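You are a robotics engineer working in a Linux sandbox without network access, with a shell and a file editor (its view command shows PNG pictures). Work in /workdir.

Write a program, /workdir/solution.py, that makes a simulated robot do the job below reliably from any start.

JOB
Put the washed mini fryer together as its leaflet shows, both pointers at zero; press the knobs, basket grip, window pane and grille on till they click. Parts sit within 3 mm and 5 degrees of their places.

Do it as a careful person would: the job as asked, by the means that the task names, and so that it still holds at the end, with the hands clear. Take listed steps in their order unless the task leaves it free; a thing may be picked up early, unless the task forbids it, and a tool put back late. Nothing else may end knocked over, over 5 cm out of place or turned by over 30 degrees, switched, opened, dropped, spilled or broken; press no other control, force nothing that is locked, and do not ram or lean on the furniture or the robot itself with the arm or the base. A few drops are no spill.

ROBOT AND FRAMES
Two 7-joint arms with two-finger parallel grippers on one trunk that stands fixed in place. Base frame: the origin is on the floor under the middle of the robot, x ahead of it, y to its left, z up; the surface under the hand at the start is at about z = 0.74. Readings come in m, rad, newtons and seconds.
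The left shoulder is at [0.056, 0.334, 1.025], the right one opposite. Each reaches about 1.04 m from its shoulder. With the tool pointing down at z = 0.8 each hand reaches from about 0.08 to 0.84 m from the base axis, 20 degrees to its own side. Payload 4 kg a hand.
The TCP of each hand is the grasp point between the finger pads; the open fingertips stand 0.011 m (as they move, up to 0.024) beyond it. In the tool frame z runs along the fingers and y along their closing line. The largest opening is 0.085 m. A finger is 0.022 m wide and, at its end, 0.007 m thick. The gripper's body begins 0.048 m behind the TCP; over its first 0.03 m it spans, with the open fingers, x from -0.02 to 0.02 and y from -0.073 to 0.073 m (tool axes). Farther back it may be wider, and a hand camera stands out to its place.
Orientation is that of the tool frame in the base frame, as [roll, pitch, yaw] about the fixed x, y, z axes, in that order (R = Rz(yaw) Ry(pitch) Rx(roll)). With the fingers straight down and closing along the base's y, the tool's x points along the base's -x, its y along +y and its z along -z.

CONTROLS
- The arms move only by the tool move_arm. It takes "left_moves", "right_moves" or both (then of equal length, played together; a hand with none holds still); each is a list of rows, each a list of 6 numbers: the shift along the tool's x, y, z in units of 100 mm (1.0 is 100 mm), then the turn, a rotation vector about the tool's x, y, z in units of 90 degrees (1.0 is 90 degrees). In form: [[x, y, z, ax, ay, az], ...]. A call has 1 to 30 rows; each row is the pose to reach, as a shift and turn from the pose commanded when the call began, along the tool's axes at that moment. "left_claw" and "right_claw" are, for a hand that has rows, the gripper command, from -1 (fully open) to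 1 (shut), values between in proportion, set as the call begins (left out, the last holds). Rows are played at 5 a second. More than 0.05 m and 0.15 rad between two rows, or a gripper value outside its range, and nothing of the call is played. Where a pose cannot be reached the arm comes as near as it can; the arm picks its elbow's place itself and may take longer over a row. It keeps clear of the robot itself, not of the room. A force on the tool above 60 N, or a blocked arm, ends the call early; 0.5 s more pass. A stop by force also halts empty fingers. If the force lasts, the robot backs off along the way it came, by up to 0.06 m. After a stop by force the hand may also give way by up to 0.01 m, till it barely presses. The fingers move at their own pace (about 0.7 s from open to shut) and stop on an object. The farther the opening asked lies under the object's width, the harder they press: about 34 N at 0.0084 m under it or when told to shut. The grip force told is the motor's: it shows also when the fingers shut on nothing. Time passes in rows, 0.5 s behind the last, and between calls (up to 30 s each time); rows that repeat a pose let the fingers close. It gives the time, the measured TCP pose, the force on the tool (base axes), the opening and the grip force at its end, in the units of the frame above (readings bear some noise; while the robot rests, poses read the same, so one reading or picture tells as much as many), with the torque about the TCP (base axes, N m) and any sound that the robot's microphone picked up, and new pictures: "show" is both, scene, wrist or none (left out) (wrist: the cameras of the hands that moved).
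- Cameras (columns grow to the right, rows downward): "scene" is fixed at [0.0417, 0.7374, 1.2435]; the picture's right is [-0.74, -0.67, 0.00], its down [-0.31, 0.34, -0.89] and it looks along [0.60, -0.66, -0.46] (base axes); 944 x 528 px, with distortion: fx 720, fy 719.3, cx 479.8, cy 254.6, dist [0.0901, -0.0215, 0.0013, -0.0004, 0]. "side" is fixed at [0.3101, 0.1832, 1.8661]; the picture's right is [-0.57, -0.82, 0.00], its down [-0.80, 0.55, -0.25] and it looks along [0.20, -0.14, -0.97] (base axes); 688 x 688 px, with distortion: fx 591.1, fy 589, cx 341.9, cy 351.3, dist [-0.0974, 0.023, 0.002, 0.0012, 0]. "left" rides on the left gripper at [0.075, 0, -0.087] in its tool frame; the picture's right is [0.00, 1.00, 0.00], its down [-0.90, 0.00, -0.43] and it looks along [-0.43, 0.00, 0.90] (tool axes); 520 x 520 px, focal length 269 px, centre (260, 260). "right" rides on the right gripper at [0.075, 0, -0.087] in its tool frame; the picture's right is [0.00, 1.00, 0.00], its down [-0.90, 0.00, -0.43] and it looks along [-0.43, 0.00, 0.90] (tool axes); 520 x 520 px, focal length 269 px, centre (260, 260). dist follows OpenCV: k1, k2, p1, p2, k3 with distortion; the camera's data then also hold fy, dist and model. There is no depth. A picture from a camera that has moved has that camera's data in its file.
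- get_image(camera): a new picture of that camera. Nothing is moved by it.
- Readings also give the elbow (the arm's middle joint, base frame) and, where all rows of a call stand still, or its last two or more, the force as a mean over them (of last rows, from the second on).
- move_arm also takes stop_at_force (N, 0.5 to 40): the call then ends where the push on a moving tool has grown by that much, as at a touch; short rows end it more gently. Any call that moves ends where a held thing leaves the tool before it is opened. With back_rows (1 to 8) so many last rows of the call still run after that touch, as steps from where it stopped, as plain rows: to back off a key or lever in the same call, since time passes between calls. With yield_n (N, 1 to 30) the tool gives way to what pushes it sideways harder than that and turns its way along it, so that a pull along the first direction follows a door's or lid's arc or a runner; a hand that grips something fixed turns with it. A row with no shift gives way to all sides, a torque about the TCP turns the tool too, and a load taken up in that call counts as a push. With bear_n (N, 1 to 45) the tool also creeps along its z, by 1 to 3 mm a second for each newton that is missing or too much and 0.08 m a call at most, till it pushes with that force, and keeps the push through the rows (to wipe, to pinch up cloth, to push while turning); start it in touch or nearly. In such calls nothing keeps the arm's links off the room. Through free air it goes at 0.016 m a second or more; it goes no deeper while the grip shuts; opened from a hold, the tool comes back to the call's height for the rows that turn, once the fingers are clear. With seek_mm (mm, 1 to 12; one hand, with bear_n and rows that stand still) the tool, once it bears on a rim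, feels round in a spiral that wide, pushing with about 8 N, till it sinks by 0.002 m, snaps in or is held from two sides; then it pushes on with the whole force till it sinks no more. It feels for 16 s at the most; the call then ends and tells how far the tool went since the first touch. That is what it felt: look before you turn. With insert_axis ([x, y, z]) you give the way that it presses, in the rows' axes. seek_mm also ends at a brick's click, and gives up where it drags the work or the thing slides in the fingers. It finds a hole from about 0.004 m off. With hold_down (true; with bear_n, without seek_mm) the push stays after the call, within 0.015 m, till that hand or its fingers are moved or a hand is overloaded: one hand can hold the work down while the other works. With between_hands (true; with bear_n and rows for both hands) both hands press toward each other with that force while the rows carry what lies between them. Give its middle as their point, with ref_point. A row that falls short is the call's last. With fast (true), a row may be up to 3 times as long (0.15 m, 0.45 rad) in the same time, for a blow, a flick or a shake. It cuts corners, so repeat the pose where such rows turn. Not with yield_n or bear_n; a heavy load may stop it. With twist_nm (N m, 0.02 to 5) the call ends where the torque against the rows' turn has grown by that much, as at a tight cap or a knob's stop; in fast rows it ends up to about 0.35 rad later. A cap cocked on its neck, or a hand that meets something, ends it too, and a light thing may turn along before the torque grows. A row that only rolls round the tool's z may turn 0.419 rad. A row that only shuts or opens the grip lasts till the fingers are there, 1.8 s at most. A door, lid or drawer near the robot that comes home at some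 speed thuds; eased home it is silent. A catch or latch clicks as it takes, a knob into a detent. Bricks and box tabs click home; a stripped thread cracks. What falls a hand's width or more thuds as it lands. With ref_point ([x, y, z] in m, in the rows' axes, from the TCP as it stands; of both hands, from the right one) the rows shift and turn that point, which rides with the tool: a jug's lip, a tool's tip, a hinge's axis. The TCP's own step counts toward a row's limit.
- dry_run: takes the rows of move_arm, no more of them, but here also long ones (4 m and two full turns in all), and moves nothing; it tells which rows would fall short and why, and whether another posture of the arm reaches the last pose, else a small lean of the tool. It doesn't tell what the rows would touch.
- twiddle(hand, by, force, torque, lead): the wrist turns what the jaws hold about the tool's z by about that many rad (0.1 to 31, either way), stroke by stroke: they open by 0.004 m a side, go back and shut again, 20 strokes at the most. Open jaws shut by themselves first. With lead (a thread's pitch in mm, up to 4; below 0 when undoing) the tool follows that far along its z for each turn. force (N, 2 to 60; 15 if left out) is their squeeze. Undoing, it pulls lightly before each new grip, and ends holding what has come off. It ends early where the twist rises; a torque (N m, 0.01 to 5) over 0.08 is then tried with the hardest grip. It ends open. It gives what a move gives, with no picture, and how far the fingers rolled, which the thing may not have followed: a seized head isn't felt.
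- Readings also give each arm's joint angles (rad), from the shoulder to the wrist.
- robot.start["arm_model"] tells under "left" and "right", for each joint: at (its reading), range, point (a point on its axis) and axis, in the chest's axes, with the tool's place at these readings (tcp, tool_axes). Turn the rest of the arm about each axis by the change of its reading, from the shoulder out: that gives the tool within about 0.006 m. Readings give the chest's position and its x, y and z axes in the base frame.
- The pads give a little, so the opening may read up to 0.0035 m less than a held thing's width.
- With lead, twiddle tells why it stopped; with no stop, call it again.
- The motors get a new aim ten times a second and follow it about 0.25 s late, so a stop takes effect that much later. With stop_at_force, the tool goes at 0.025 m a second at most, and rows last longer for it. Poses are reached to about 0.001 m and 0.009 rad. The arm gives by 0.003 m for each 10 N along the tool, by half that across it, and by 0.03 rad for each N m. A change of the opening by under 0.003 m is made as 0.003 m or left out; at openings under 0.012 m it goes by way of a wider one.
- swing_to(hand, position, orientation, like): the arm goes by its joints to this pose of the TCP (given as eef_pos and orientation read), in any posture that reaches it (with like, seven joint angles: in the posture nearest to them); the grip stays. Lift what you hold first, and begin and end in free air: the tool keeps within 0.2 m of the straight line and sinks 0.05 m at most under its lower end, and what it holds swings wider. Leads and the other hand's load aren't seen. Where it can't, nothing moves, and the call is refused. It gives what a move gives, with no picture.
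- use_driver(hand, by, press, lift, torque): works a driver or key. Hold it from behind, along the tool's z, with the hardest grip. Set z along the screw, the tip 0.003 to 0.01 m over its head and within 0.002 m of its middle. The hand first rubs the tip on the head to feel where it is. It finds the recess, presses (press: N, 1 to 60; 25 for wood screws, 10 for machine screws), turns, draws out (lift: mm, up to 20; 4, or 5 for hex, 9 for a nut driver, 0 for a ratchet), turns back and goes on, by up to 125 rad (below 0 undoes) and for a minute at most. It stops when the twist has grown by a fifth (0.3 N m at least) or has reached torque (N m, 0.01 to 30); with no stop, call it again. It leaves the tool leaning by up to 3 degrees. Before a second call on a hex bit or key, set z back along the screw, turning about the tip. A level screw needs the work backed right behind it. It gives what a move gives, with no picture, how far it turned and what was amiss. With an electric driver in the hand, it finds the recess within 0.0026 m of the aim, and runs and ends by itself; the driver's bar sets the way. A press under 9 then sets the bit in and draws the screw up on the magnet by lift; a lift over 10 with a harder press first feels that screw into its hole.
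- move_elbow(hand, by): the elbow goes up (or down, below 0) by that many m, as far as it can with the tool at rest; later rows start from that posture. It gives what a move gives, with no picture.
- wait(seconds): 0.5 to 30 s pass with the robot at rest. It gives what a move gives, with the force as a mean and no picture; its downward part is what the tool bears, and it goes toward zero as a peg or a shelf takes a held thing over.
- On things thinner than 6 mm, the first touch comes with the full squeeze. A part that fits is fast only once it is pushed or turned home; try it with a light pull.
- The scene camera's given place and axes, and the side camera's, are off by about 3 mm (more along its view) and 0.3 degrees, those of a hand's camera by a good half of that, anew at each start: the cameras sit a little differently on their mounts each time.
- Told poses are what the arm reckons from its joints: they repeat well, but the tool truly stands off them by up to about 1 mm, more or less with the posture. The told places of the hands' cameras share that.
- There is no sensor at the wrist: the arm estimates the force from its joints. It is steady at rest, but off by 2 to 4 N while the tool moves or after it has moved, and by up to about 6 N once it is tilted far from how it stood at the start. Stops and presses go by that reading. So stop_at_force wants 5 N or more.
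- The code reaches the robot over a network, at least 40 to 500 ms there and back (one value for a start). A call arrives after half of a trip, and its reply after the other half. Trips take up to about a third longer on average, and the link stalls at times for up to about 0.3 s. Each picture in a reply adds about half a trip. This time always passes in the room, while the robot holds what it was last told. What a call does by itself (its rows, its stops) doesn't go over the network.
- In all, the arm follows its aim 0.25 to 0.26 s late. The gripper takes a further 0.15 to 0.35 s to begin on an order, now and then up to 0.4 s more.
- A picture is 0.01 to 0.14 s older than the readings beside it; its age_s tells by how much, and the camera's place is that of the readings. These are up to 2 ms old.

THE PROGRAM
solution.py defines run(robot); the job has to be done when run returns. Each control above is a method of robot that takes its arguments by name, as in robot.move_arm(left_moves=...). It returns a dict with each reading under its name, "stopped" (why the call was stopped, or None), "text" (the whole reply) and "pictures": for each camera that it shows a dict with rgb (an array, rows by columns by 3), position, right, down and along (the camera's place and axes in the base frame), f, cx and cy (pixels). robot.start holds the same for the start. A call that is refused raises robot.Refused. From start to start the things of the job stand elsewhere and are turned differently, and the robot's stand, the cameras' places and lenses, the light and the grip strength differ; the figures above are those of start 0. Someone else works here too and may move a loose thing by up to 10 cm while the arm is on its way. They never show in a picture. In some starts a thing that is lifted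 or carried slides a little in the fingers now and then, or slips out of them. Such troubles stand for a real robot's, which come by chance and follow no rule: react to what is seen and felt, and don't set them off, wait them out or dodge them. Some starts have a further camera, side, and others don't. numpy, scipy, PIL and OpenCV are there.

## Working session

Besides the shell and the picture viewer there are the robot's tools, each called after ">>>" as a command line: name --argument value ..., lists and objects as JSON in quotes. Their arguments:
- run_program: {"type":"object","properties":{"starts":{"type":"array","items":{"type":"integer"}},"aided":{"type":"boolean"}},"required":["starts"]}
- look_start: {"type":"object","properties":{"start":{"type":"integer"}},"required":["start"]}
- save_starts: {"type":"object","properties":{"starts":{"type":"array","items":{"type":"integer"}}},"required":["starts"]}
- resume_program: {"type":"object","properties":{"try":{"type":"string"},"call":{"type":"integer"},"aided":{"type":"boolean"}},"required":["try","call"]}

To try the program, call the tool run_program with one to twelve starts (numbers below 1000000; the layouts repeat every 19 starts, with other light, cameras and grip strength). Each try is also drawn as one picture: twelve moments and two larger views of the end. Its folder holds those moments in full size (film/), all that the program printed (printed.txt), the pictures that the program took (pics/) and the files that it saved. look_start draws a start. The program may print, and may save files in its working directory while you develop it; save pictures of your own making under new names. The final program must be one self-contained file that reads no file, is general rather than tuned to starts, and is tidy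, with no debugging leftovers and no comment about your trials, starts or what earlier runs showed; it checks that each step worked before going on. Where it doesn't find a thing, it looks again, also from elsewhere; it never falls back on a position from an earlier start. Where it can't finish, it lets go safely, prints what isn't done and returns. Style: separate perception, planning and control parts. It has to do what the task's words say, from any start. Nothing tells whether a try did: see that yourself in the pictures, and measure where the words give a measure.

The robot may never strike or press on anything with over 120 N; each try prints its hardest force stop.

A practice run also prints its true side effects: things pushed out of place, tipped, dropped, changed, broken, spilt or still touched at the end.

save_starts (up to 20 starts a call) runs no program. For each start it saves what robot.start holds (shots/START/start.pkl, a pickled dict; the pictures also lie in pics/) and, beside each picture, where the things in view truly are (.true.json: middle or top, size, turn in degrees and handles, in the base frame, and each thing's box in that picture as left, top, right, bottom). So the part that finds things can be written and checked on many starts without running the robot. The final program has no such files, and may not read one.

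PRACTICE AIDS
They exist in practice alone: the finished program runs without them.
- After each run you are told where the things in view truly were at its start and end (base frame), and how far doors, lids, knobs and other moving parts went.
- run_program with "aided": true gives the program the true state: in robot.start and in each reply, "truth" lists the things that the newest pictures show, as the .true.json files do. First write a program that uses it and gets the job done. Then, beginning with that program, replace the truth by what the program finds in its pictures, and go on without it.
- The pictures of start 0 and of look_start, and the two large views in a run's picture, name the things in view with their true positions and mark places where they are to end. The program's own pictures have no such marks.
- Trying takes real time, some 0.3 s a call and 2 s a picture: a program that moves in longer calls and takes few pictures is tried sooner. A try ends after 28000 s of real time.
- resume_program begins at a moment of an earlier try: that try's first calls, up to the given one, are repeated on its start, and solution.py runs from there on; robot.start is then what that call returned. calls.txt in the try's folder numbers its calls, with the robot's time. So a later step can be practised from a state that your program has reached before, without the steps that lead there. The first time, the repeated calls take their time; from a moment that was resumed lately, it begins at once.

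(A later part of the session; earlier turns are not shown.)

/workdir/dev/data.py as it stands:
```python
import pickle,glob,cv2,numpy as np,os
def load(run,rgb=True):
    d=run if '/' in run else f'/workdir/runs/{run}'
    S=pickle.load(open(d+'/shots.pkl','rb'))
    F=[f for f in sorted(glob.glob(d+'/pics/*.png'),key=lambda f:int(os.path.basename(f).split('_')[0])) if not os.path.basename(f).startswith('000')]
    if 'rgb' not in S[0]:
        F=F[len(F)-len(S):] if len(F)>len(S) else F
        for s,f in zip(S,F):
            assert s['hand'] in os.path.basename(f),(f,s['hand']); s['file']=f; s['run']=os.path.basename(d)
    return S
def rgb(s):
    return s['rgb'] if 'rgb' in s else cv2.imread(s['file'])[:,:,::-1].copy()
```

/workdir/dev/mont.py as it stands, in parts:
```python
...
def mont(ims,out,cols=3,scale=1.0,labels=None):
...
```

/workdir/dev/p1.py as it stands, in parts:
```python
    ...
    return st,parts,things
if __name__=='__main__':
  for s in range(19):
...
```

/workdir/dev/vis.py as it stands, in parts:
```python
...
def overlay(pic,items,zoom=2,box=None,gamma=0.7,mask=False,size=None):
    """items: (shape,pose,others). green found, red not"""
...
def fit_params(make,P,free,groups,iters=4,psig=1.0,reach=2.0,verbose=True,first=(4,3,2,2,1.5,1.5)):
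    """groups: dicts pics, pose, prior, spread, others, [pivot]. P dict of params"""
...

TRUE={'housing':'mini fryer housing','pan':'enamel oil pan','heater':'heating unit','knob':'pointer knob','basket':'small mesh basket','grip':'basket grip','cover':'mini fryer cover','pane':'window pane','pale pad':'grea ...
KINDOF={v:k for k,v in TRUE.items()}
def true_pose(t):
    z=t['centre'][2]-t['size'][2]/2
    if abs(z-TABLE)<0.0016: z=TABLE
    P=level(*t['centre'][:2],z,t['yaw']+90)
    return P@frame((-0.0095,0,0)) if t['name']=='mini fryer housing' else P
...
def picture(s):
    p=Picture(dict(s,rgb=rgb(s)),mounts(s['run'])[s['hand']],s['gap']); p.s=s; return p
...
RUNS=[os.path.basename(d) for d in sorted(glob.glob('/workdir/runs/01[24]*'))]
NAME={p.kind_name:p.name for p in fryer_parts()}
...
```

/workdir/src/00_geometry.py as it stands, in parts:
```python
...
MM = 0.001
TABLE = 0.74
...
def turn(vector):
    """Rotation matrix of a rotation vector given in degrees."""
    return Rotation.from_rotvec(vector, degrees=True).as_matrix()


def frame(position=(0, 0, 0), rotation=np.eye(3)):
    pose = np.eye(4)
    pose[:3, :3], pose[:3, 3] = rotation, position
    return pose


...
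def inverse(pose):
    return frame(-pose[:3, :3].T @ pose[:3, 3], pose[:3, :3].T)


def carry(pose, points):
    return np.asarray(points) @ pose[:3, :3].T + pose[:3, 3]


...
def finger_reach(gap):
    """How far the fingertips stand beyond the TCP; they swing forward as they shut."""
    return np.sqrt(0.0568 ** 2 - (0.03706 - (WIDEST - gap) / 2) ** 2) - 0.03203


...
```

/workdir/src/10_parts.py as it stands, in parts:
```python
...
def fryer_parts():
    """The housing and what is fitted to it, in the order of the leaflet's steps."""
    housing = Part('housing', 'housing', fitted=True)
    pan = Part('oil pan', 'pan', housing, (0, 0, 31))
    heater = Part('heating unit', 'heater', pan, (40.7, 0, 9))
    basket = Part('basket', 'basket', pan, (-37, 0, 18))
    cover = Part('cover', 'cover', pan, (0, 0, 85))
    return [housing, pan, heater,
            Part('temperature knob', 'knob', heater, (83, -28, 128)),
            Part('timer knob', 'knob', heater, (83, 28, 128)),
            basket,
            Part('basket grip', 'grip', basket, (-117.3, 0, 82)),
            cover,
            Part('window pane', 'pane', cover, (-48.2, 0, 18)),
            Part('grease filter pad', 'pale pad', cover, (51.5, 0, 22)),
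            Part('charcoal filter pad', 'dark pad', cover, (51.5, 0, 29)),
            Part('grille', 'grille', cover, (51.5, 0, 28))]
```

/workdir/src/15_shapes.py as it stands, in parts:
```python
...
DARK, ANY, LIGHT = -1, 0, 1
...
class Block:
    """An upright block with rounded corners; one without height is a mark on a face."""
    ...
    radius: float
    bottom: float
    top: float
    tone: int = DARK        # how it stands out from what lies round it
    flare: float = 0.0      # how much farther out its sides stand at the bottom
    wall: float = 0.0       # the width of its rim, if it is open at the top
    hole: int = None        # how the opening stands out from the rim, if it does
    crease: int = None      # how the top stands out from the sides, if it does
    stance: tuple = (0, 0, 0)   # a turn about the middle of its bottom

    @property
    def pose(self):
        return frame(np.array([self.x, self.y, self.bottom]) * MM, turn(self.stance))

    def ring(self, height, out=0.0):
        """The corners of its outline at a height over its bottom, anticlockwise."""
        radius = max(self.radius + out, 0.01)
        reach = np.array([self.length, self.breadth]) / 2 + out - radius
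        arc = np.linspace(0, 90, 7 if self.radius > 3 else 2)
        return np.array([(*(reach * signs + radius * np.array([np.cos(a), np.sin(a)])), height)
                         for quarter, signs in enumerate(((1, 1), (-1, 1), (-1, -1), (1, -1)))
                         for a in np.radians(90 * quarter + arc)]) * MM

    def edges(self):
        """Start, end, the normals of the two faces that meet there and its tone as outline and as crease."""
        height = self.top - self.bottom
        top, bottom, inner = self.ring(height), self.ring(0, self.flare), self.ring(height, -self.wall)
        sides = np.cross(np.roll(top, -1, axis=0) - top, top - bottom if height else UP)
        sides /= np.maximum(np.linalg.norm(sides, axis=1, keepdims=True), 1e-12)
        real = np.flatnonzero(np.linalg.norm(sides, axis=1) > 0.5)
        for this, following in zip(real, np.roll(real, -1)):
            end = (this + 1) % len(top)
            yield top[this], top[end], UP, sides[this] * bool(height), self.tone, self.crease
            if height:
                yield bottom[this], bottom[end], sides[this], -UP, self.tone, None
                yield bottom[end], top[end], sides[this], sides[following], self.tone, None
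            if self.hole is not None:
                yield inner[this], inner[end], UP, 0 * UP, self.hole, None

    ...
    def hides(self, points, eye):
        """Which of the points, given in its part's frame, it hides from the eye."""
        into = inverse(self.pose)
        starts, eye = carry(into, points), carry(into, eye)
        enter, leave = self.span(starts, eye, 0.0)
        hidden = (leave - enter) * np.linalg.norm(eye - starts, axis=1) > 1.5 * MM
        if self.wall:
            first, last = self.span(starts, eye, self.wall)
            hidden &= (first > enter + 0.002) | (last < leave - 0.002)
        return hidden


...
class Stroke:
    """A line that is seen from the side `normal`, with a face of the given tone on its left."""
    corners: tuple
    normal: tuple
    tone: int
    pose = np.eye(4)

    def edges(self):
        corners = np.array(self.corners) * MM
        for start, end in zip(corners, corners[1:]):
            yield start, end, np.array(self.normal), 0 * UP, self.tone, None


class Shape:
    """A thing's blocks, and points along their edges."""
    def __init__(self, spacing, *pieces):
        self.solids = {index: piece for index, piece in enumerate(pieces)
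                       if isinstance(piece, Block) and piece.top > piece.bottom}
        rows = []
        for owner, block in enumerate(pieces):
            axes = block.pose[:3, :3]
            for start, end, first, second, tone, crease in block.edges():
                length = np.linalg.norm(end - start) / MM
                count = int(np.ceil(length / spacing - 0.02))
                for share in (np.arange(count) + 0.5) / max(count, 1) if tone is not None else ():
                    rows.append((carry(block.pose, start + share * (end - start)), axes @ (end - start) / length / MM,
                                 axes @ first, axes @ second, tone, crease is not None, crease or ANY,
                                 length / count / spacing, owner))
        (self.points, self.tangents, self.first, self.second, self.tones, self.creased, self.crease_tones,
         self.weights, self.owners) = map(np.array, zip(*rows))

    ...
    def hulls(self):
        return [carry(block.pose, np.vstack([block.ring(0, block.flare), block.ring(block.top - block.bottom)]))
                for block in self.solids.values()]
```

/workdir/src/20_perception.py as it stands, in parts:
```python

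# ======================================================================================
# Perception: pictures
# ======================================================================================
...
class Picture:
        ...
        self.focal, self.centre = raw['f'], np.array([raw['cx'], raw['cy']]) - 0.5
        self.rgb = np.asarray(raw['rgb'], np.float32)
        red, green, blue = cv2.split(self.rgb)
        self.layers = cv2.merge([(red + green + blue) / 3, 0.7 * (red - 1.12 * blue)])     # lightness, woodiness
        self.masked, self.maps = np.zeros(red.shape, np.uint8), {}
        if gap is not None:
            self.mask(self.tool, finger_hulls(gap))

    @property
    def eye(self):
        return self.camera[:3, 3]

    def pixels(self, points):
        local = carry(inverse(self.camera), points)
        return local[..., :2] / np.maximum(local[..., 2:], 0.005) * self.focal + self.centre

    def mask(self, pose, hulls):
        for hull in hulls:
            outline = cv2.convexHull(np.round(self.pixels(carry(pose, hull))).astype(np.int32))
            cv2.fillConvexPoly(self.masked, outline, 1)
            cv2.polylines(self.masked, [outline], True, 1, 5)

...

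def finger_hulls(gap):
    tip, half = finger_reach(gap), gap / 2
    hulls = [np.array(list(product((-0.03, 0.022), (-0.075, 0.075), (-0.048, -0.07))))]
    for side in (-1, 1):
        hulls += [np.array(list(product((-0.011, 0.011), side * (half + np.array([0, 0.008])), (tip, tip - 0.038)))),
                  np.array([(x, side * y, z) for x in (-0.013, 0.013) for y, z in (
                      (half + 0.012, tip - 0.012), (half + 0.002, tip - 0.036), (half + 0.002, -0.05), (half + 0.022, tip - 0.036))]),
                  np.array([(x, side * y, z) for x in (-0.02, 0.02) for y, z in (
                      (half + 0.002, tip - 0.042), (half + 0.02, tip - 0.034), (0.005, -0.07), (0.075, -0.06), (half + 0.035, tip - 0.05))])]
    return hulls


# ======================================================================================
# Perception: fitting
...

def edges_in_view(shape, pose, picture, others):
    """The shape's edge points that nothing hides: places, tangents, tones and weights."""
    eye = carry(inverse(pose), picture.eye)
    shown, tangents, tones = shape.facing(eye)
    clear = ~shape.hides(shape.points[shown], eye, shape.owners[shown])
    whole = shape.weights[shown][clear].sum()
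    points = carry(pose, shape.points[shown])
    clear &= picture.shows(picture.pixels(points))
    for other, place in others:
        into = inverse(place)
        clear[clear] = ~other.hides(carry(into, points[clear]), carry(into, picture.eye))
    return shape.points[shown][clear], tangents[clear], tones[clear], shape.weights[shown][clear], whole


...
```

View /workdir/v/m.png

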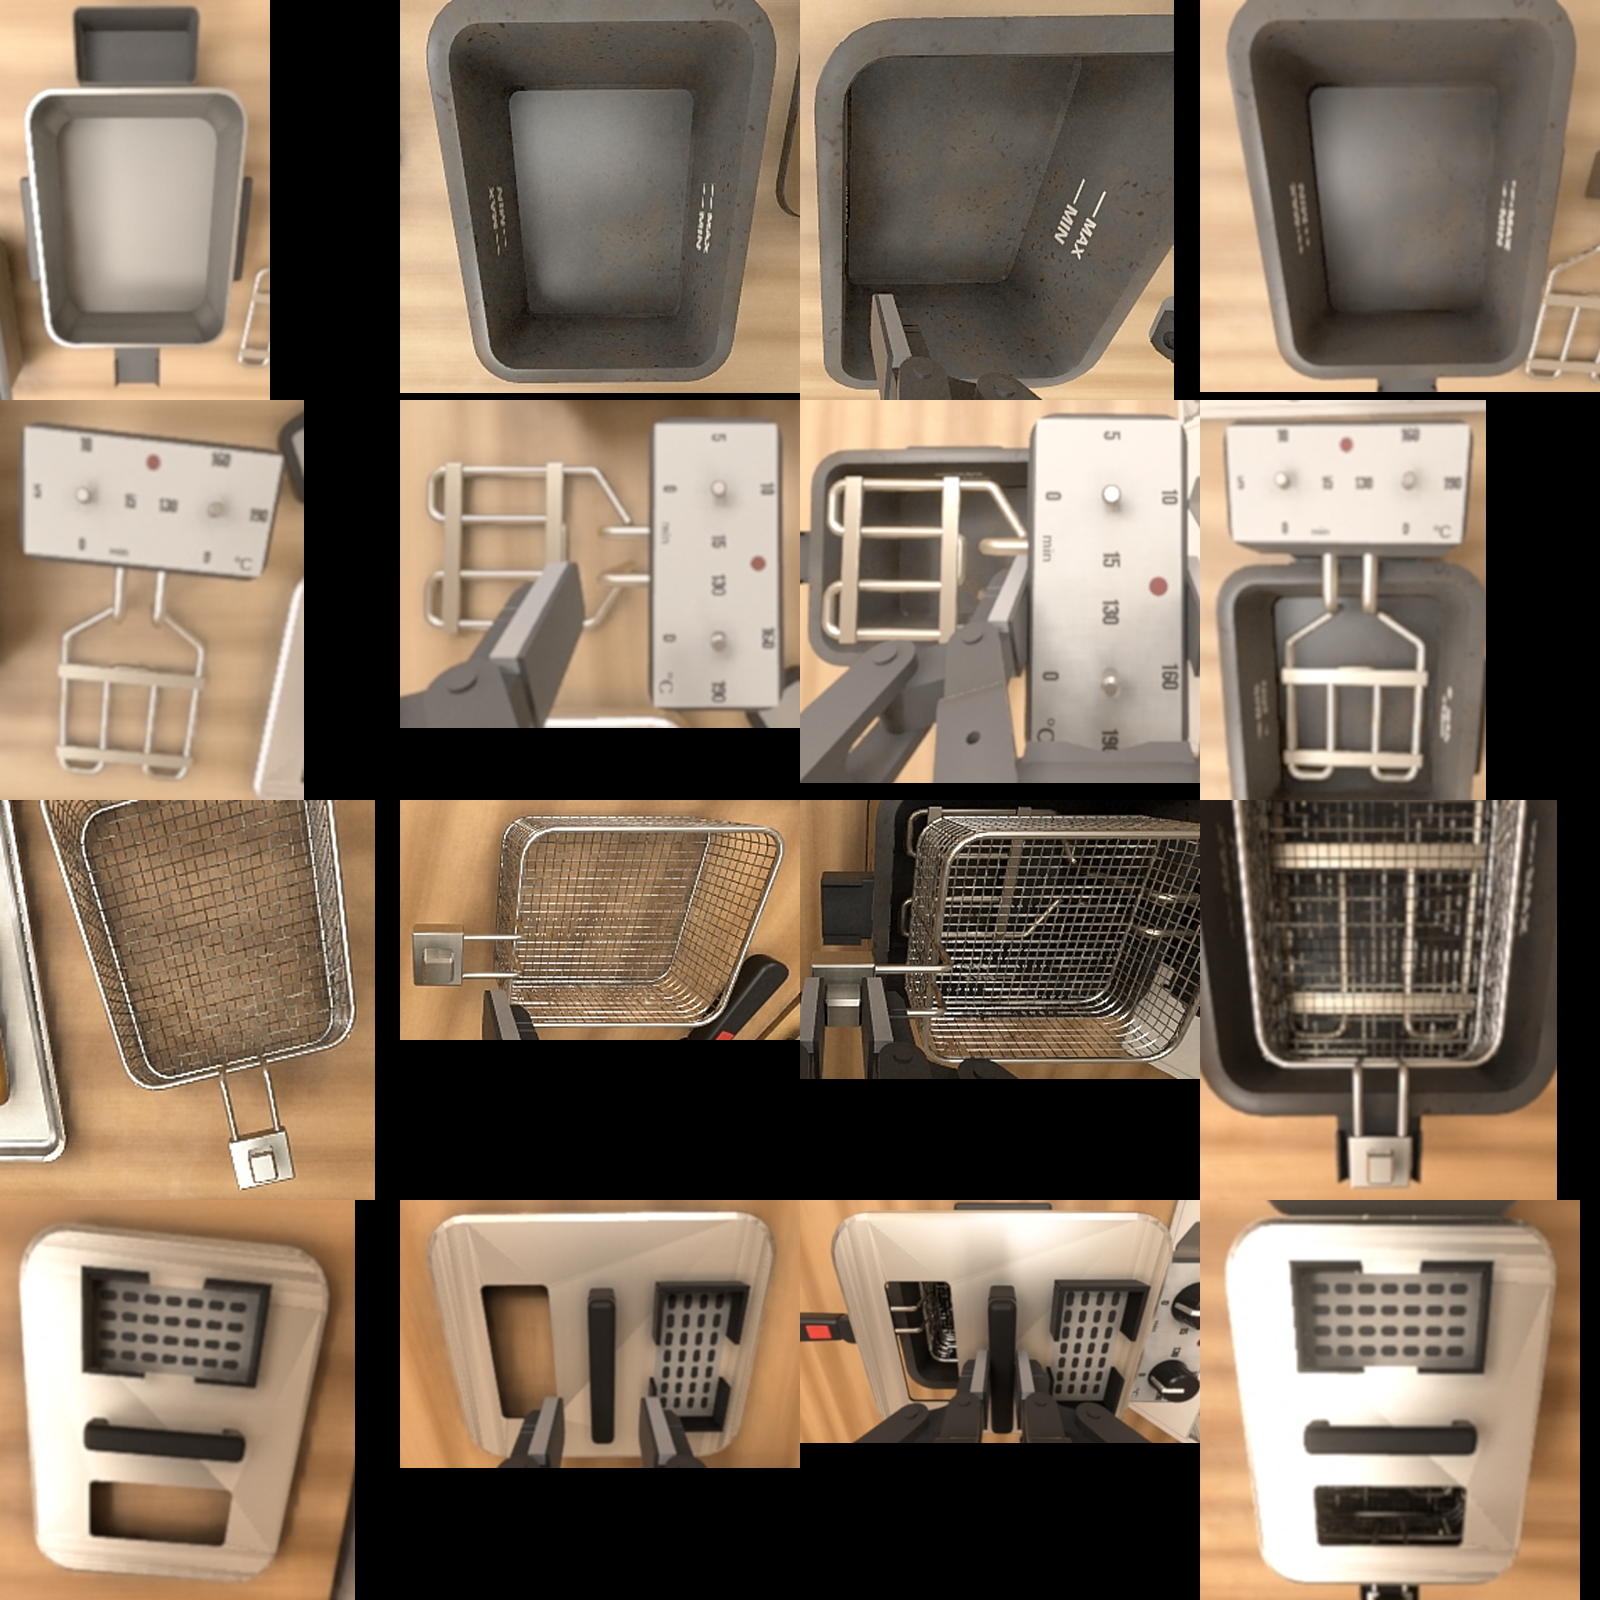

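```bash
cd /workdir; python - <<'EOF'
p='src/15_shapes.py'; s=open(p).read()
s=s.replace("""    stance: tuple = (0, 0, 0)   # a turn about the middle of its bottom
""","""    taper: float = 0.0      # by what share its breadth grows from one end to the other
""")
s=s.replace("""    @property
    def pose(self):
        return frame(np.array([self.x, self.y, self.bottom]) * MM, turn(self.stance))

""","")
s=s.replace('''    def ring(self, height, out=0.0):
        """The corners of its outline at a height over its bottom, anticlockwise."""''','''    def ring(self, z, out=0.0):
        """The corners of its outline, anticlockwise."""''')
s=s.replace("""        return np.array([(*(reach * signs + radius * np.array([np.cos(a), np.sin(a)])), height)
                         for quarter, signs in enumerate(((1, 1), (-1, 1), (-1, -1), (1, -1)))
                         for a in np.radians(90 * quarter + arc)]) * MM
""","""        x, y = np.transpose([reach * signs + radius * np.array([np.cos(a), np.sin(a)])
                             for quarter, signs in enumerate(((1, 1), (-1, 1), (-1, -1), (1, -1)))
                             for a in np.radians(90 * quarter + arc)])
        return np.column_stack([self.x + x, self.y + y * (1 + self.taper * x / self.length), np.full(len(x), z)]) * MM
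""")
s=s.replace("top, bottom, inner = self.ring(height), self.ring(0, self.flare), self.ring(height, -self.wall)","top, bottom, inner = self.ring(self.top), self.ring(self.bottom, self.flare), self.ring(self.top, -self.wall)")
s=s.replace("""        into = inverse(self.pose)
        starts, eye = carry(into, points), carry(into, eye)
""","""        origin = np.array([self.x, self.y, self.bottom]) * MM
        starts, eye = points - origin, eye - origin
""")
s=s.replace("    pose = np.eye(4)\n\n    def edges","\n    def edges")
old=s[s.index("        for owner, block in enumerate(pieces):"):s.index("        (self.points, self.tangents")]
s=s.replace(old,"""        for owner, piece in enumerate(pieces):
            for start, end, first, second, tone, crease in piece.edges():
                length = np.linalg.norm(end - start) / MM
                count = 0 if tone is None else int(np.ceil(length / spacing - 0.02))
                rows += [(start + (step + 0.5) / count * (end - start), (end - start) / length / MM, first, second, tone,
                          crease is not None, crease or ANY, length / count / spacing, owner) for step in range(count)]
""")
s=s.replace("""        return [carry(block.pose, np.vstack([block.ring(0, block.flare), block.ring(block.top - block.bottom)]))
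                for block in self.solids.values()]""","""        return [np.vstack([block.ring(block.bottom, block.flare), block.ring(block.top)]) for block in self.solids.values()]""")
s=s.replace("7 if self.radius > 3 else 2","2 + min(int(self.radius / 1.5), 5)")
open(p,'w').write(s)
p='src/20_perception.py'; s=open(p).read()
old=s[s.index("def finger_hulls"):s.index("# ======================================================================================\n# Perception: fitting")]
s=s.replace(old,'''def finger_hulls(gap):
    """Point sets that enclose the palm and the links of the fingers, in the tool's frame."""
    tip, half = finger_reach(gap) / MM, gap / 2 / MM
    links = ((20, ((0, -58), (45, -58), (45, -75), (0, -75))),
             (11, ((half, tip - 1), (half + 7, tip - 1), (half + 7, tip - 38), (half, tip - 38))),
             (7, ((half + 7, tip - 10), (half + 13, tip - 15), (half + 14, tip - 40), (half + 5, tip - 45))),
             (19, ((half + 3, tip - 42), (half + 10, tip - 38), (half + 16, tip - 43), (24, -70), (5, -70))),
             (10, ((half + 5, tip - 38), (half + 28, tip - 47), (68 + half / 5, -60), (60, -80))))
    return [np.array([(x, side * y, z) for x in (-depth, depth) for y, z in outline]) * MM
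            for depth, outline in links for side in (-1, 1)]


''')
s=s.replace("cv2.polylines(self.masked, [outline], True, 1, 5)","cv2.polylines(self.masked, [outline], True, 1, 4)")
open(p,'w').write(s)
EOF
cat > dev/models.py <<'EOF'
from vis import *
from types import SimpleNamespace as NS
def mark(x,y,l,b,r,z,tone): return Block(x,y,l,b,r,z,z,tone)
def housing(p): p=NS(**p); return Shape(4,
    Block(p.x,0,p.l,p.b,p.r,10,p.z,LIGHT,wall=p.w,hole=DARK),Block(p.x,0,p.l0,p.b0,22,0,10),
    Block(p.sx,0,p.sl,p.sb,6,0,p.sz,wall=2),*[Block(p.x,s*p.hy,p.hl,14,3,p.hz-14,p.hz) for s in(-1,1)],Block(p.cx,0,34,p.cb,0,100,p.cz))
def pan(p): p=NS(**p); return Shape(4,Block(0,0,p.l,p.b,p.r,p.z-2,p.z,wall=p.w,hole=DARK),Block(0,0,p.l0,p.b0,16,0,p.z-2,flare=p.fl,wall=2))
def heater(p): p=NS(**p); return Shape(3,
    Block(p.x,0,p.l,p.b,p.r,p.z0,p.z1),mark(p.px,0,p.pl,p.pb,0,p.pz,LIGHT),mark(p.dx,0,p.dd,p.dd,p.dd/2,p.pz,DARK),
    *[mark(x,0,p.sl,p.sb,0,p.sz,LIGHT) for x in (p.s1,p.s2)],*[mark(-58,s*y,56,p.ww,0,p.wz,LIGHT) for y in (p.w1,p.w2) for s in (-1,1)])
def basket(p): p=NS(**p); return Shape(3,
    mark(p.x,0,p.l+p.w,p.b+p.w,p.r+p.w/2,p.z,LIGHT),mark(p.x,0,p.l-p.w,p.b-p.w,p.r-p.w/2,p.z,DARK),
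    Block(p.bx,0,p.bl,p.bb,0,71,p.bz,ANY,crease=ANY),Block(p.lx,0,p.ll,p.lb,0,p.bz,p.lz,ANY,crease=ANY),*[mark(-53,s*p.wy,26,p.ww,0,p.wz,LIGHT) for s in(-1,1)])
def cover(p): p=NS(**p); return Shape(3,
    Block(0,0,p.l,p.b,p.r,p.z0,p.z,ANY,flare=p.fl,crease=LIGHT),mark(p.wx,0,p.wl,p.wb,4,p.wz,DARK),Block(p.hx,0,p.hl,p.hb,p.hr,p.h0,p.h1),
    Block(p.fx,0,p.fl_,p.fb,0,p.f0,p.f1,wall=3))
def pane(p): p=NS(**p); return Shape(2,Block(0,0,p.l,p.b,p.r,p.z0,p.z),mark(0,0,p.gl,p.gb,2.5,p.gz,LIGHT),Block(0,0,36,86,3,0,p.z0))
def pale(p): p=NS(**p); return Shape(2,Block(0,0,p.l,p.b,1,p.z0,p.z,ANY,crease=LIGHT))
def dark(p): p=NS(**p); return Shape(2,Block(0,0,p.l,p.b,1,p.z0,p.z))
def grille(p): p=NS(**p); return Shape(2.5,Block(0,0,p.l,p.b,2,p.z0,p.z,ANY,crease=LIGHT),
    *[mark(r*p.dx,s*(y0+i*p.dy),p.sw,p.sl,1.4,p.sz,DARK) for r in range(-2,3) for s in(-1,1) for y0,n in [(p.y1,3) if r%2 else (p.y0,2)] for i in range(n)])
def knob(p): p=NS(**p); return Shape(1.2,Block(p.x,0,p.d,p.d,p.d/2,p.z0,p.z,flare=p.fl),mark(p.px,0,p.pl,p.pw,0,p.pz,LIGHT))
def grip(p): p=NS(**p); return Shape(2,Block(p.hx,0,p.hl,p.hb,p.hr,p.h0,p.h1),Block(p.x,0,p.l,p.b,p.r,p.z0,p.z1,taper=p.t/20),mark(p.px,0,p.pl,p.pb,0,p.pz,LIGHT))
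MK={'housing':housing,'pan':pan,'heater':heater,'basket':basket,'cover':cover,'pane':pane,'pale pad':pale,'dark pad':dark,'grille':grille,'knob':knob,'grip':grip}
P0={'housing':dict(x=0,l=180,b=150,r=22,z=120,w=3,l0=182,b0=152,sx=122,sl=44,sb=88,sz=74.5,hy=82,hl=84,hz=96,cx=-109,cb=38,cz=124),
'pan':dict(l=188,b=158,r=26,z=91.5,w=10,l0=171,b0=141,fl=0.01),
'heater':dict(x=82,l=52,b=112,r=5,z0=92,z1=126,px=82,pl=46,pb=106,pz=128,dx=96,dd=6,sl=9,sb=102,sz=10,s1=-92,s2=-25,ww=6,wz=5,w1=15,w2=45),
'basket':dict(x=25,l=126,b=110,r=14,w=3,z=57,bx=-77.5,bl=22,bb=26,bz=81,lx=-77.5,ll=13,lb=12,lz=93,wy=10,ww=3.5,wz=78),
'cover':dict(l=185.4,b=155.8,r=26,z0=7,z=20.7,fl=1,wx=-48.2,wl=37.6,wb=87.3,wz=22,hx=0,hl=13,hb=80,hr=4,h0=44,h1=53,fx=51.5,fl_=46,fb=89.5,f0=22,f1=36.6),
'pane':dict(l=50,b=100,r=11,z0=6,z=12,gl=32,gb=82,gz=10),
'pale pad':dict(l=38,b=82,z0=0,z=7),'dark pad':dict(l=38,b=82,z0=0,z=7),
'grille':dict(l=51,b=95,z0=0,z=10.5,dx=8.7,dy=13.5,y0=15.5,y1=11.3,sw=3.6,sl=9.5,sz=10.5),
'knob':dict(x=0,d=23.5,z0=0,z=15.5,fl=1.2,px=-6.5,pl=13,pw=2.3,pz=16.5),
'grip':dict(hx=40,hl=24,hb=22,hr=6,h0=0,h1=17,x=-8,l=88,b=19,r=8,z0=1,z1=15,t=-4,px=13,pl=16,pb=10,pz=17)}
PF='/workdir/dev/params.pkl'
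PAR={**P0,**(pickle.load(open(PF,'rb')) if os.path.exists(PF) else {})}
def groups(kind,runs,SH):
    G=[]
    for r in runs:
        for s in load(r):
            if s['part'] not in (None,NAME[kind],'temperature knob' if kind=='knob' else '') and not (kind=='heater' and 'knob' in s['part']) and not (kind=='cover' and s['part'] in('window pane','grease filter pad')) and not (kind=='housing' and s['part']=='oil pan'): continue
            if s['part'] is None and kind!='housing' and (s['n']+len(G))%2: continue
            T=[t for t in s['truth'] if t['name']==TRUE[kind] and t['tilt']<1]
            if not T: continue
            pic=picture(s)
            for t in T:
                P=true_pose(t); others=[(SH[KINDOF[o['name']]],true_pose(o)) for o in s['truth'] if o is not t and KINDOF.get(o['name']) in SH and o['tilt']<8]
                e=edges_in_view(SH[kind],P,pic,others)
                if e[3].sum()>0.45*e[4] and e[4]>0: G.append(dict(pics=[pic],pose=P,prior=P,spread=(.6,.6,.3 if abs(P[2,3]-TABLE)<1e-6 else .7,.2,.2,.5),others=others))
    return G
if __name__=='__main__':
    out=[]
    for kind in sys.argv[1:]:
        SH={k:MK[k](PAR[k]) for k in MK}
        G=groups(kind,RUNS[4:12],SH); print('##',kind,len(G))
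        PAR[kind]=fit_params(MK[kind],PAR[kind],list(PAR[kind]),G,6,psig=2.5,reach=2.5,first=(3,2,2,1.5)); sh=MK[kind](PAR[kind])
        cur=pickle.load(open(PF,'rb')) if os.path.exists(PF) else {}; cur[kind]=PAR[kind]; pickle.dump(cur,open(PF,'wb'))
        G=[g for g in G if g['pics'][0].s['part'] or kind=='housing']
        for g in [G[i] for i in np.linspace(0,len(G)-1,5).astype(int)]: out.append(overlay(g['pics'][0],[(sh,g['pose'],g['others'])],size=390))
    mont(out,'/workdir/v/m_%s.png'%sys.argv[1].split()[0],5)
EOF
cd dev; export OMP_NUM_THREADS=1; (time python models.py housing pan heater basket > /tmp/a.txt 2>&1 &) ; time python models.py knob grip pane grille; sleep 45; cat /tmp/a.txt
```

```text
## knob 141
0 support 0.628 min 0.27 maxstep 1.38
5 support 0.931 min 0.34 maxstep 0.01
{'x': -0.19, 'd': 24.13, 'z0': 0.25, 'z': 15.53, 'fl': 2.02, 'px': -6.82, 'pl': 13.75, 'pw': 2.71, 'pz': 17.34}
drift mean [-0.01  0.13 -0.03 -0.01 -0.   -0.01] sd [0.56 0.69 0.21 0.02 0.01 0.06]
## grip 37
0 support 0.663 min 0.42 maxstep 2.08
5 support 0.877 min 0.83 maxstep 0.11
{'hx': 39.48, 'hl': 24.74, 'hb': 22.23, 'hr': 6.71, 'h0': 0.63, 'h1': 16.89, 'x': -6.46, 'l': 89.55, 'b': 19.71, 'r': 9.27, 'z0': 3.82, 'z1': 16.36, 't': -6.01, 'px': 13.55, 'pl': 15.74, 'pb': 9.79, 'pz': 19.67}
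drift mean [ 0.03 -0.25  0.05 -0.01  0.   -0.03] sd [0.61 0.58 0.21 0.03 0.05 0.26]
## pane 45
0 support 0.914 min 0.69 maxstep 1.79
5 support 0.965 min 0.88 maxstep 0.01
{'l': 49.39, 'b': 99.41, 'r': 11.16, 'z0': 4.06, 'z': 11.87, 'gl': 32.0, 'gb': 82.0, 'gz': 10.0}
drift mean [ 0.02  0.1  -0.06  0.02  0.   -0.03] sd [0.78 0.51 0.39 0.06 0.02 0.3 ]
## grille 42
0 support 0.437 min 0.32 maxstep 1.07
5 support 0.873 min 0.63 maxstep 0.02
{'l': 49.49, 'b': 94.6, 'z0': -0.01, 'z': 10.23, 'dx': 7.74, 'dy': 13.39, 'y0': 16.73, 'y1': 10.04, 'sw': 3.6, 'sl': 9.89, 'sz': 11.29}
drift mean [-0.13  0.27 -0.03 -0.09  0.    0.07] sd [0.72 0.51 0.25 0.1  0.04 0.23]
## housing 32
0 support 0.667 min 0.22 maxstep 3.15
5 support 0.735 min 0.26 maxstep 0.95
{'x': -0.88, 'l': 178.88, 'b': 149.01, 'r': 21.65, 'z': 119.18, 'w': 2.84, 'l0': 179.09, 'b0': 151.38, 'sx': 122.0, 'sl': 43.78, 'sb': 88.8, 'sz': 72.82, 'hy': 81.79, 'hl': 78.53, 'hz': 95.69, 'cx': -107.66, 'cb': 39.9, 'cz': 118.17}
drift mean [ 0.03  0.46 -0.02  0.02  0.03 -0.03] sd [0.61 0.57 0.24 0.08 0.14 0.18]
## pan 50
0 support 0.856 min 0.55 maxstep 3.51
5 support 0.858 min 0.62 maxstep 0.08
{'l': 187.16, 'b': 157.26, 'r': 25.93, 'z': 91.67, 'w': 9.91, 'l0': 168.62, 'b0': 138.79, 'fl': 2.91}
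drift mean [-0.15  0.25 -0.05 -0.05 -0.05  0.03] sd [0.63 0.55 0.31 0.09 0.06 0.35]
## heater 81
0 support 0.457 min 0.24 maxstep 3.99
5 support 0.860 min 0.72 maxstep 0.42
{'x': 81.11, 'l': 51.69, 'b': 111.89, 'r': 8.66, 'z0': 90.48, 'z1': 125.53, 'px': 81.16, 'pl': 46.54, 'pb': 106.66, 'pz': 127.11, 'dx': 97.21, 'dd': 6.38, 'sl': 10.15, 'sb': 108.43, 'sz': 7.95, 's1': -88.47, 's2': -23.21, 'ww': 3.12, 'wz': 1.94, 'w1': 18.11, 'w2': 50.23}
drift mean [ 0.19  0.72  0.05  0.13  0.04 -0.15] sd [0.78 0.77 0.3  0.11 0.12 0.25]
## basket 40
0 support 0.606 min 0.40 maxstep 1.49
5 support 0.890 min 0.76 maxstep 0.04
{'x': 24.57, 'l': 123.87, 'b': 109.89, 'r': 14.11, 'w': 1.61, 'z': 56.05, 'bx': -77.74, 'bl': 22.82, 'bb': 27.08, 'bz': 81.64, 'lx': -77.61, 'll': 12.4, 'lb': 11.56, 'lz': 92.08, 'wy': 9.93, 'ww': 1.74, 'wz': 78.13}
drift mean [ 0.2   0.29 -0.07 -0.01  0.02 -0.07] sd [0.67 0.64 0.31 0.1  0.09 0.26]
real	0m33.590s
user	0m32.002s
sys	0m1.064s

real	0m38.922s
user	0m37.543s
sys	0m1.071s
```

```bash
cd /workdir && ls && ls src dev && wc -l src/* dev/*.py && cat dev/mk.sh
```

```text
dev
lst.py
pics
runs
shots
solution.py
src
src_v1
start0
v
dev:
ba.py
base0.py
base1.py
c1.py
data.py
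e1.py
e2.py
e3.py
e4.py
e5.py
e6.py
e7.py
e8.py
geo.py
kin.py
lib.py
mk.sh
models.py
mont.py
mounts
p1.py
params.pkl
sum.sh
t1.py
t2.py
t3.py
vis.py

src:
00_geometry.py
10_parts.py
15_shapes.py
16_models.py
20_perception.py
20_stub.py
30_planning.py
40_control.py
50_job.py
90_dev.py
   128 src/00_geometry.py
   139 src/10_parts.py
   120 src/15_shapes.py
     8 src/16_models.py
   213 src/20_perception.py
    28 src/20_stub.py
   247 src/30_planning.py
    93 src/40_control.py
   318 src/50_job.py
    45 src/90_dev.py
    39 dev/ba.py
    43 dev/base0.py
   149 dev/base1.py
    31 dev/c1.py
    12 dev/data.py
    15 dev/e1.py
    53 dev/e2.py
    38 dev/e3.py
    26 dev/e4.py
    21 dev/e5.py
    29 dev/e6.py
    26 dev/e7.py
    21 dev/e8.py
    79 dev/geo.py
    31 dev/kin.py
   934 dev/lib.py
    60 dev/models.py
    16 dev/mont.py
    23 dev/p1.py
     6 dev/t1.py
    12 dev/t2.py
     6 dev/t3.py
    89 dev/vis.py
  3098 total
#!/bin/bash
cd /workdir/src
case $1 in
 stub) cat 00_geometry.py 10_parts.py 20_stub.py 30_planning.py 40_control.py 50_job.py 90_dev.py > ../solution.py;;
 dev) cat 00_geometry.py 10_parts.py 20_perception.py 30_planning.py 40_control.py 50_job.py 90_dev.py > ../solution.py;;
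 final) cat 00_geometry.py 10_parts.py 20_perception.py 30_planning.py 40_control.py 50_job.py > ../solution.py;;
 lib) cat 00_geometry.py 10_parts.py ${2:-20_perception.py} 30_planning.py 40_control.py 50_job.py > ../dev/lib.py;;
esac
```

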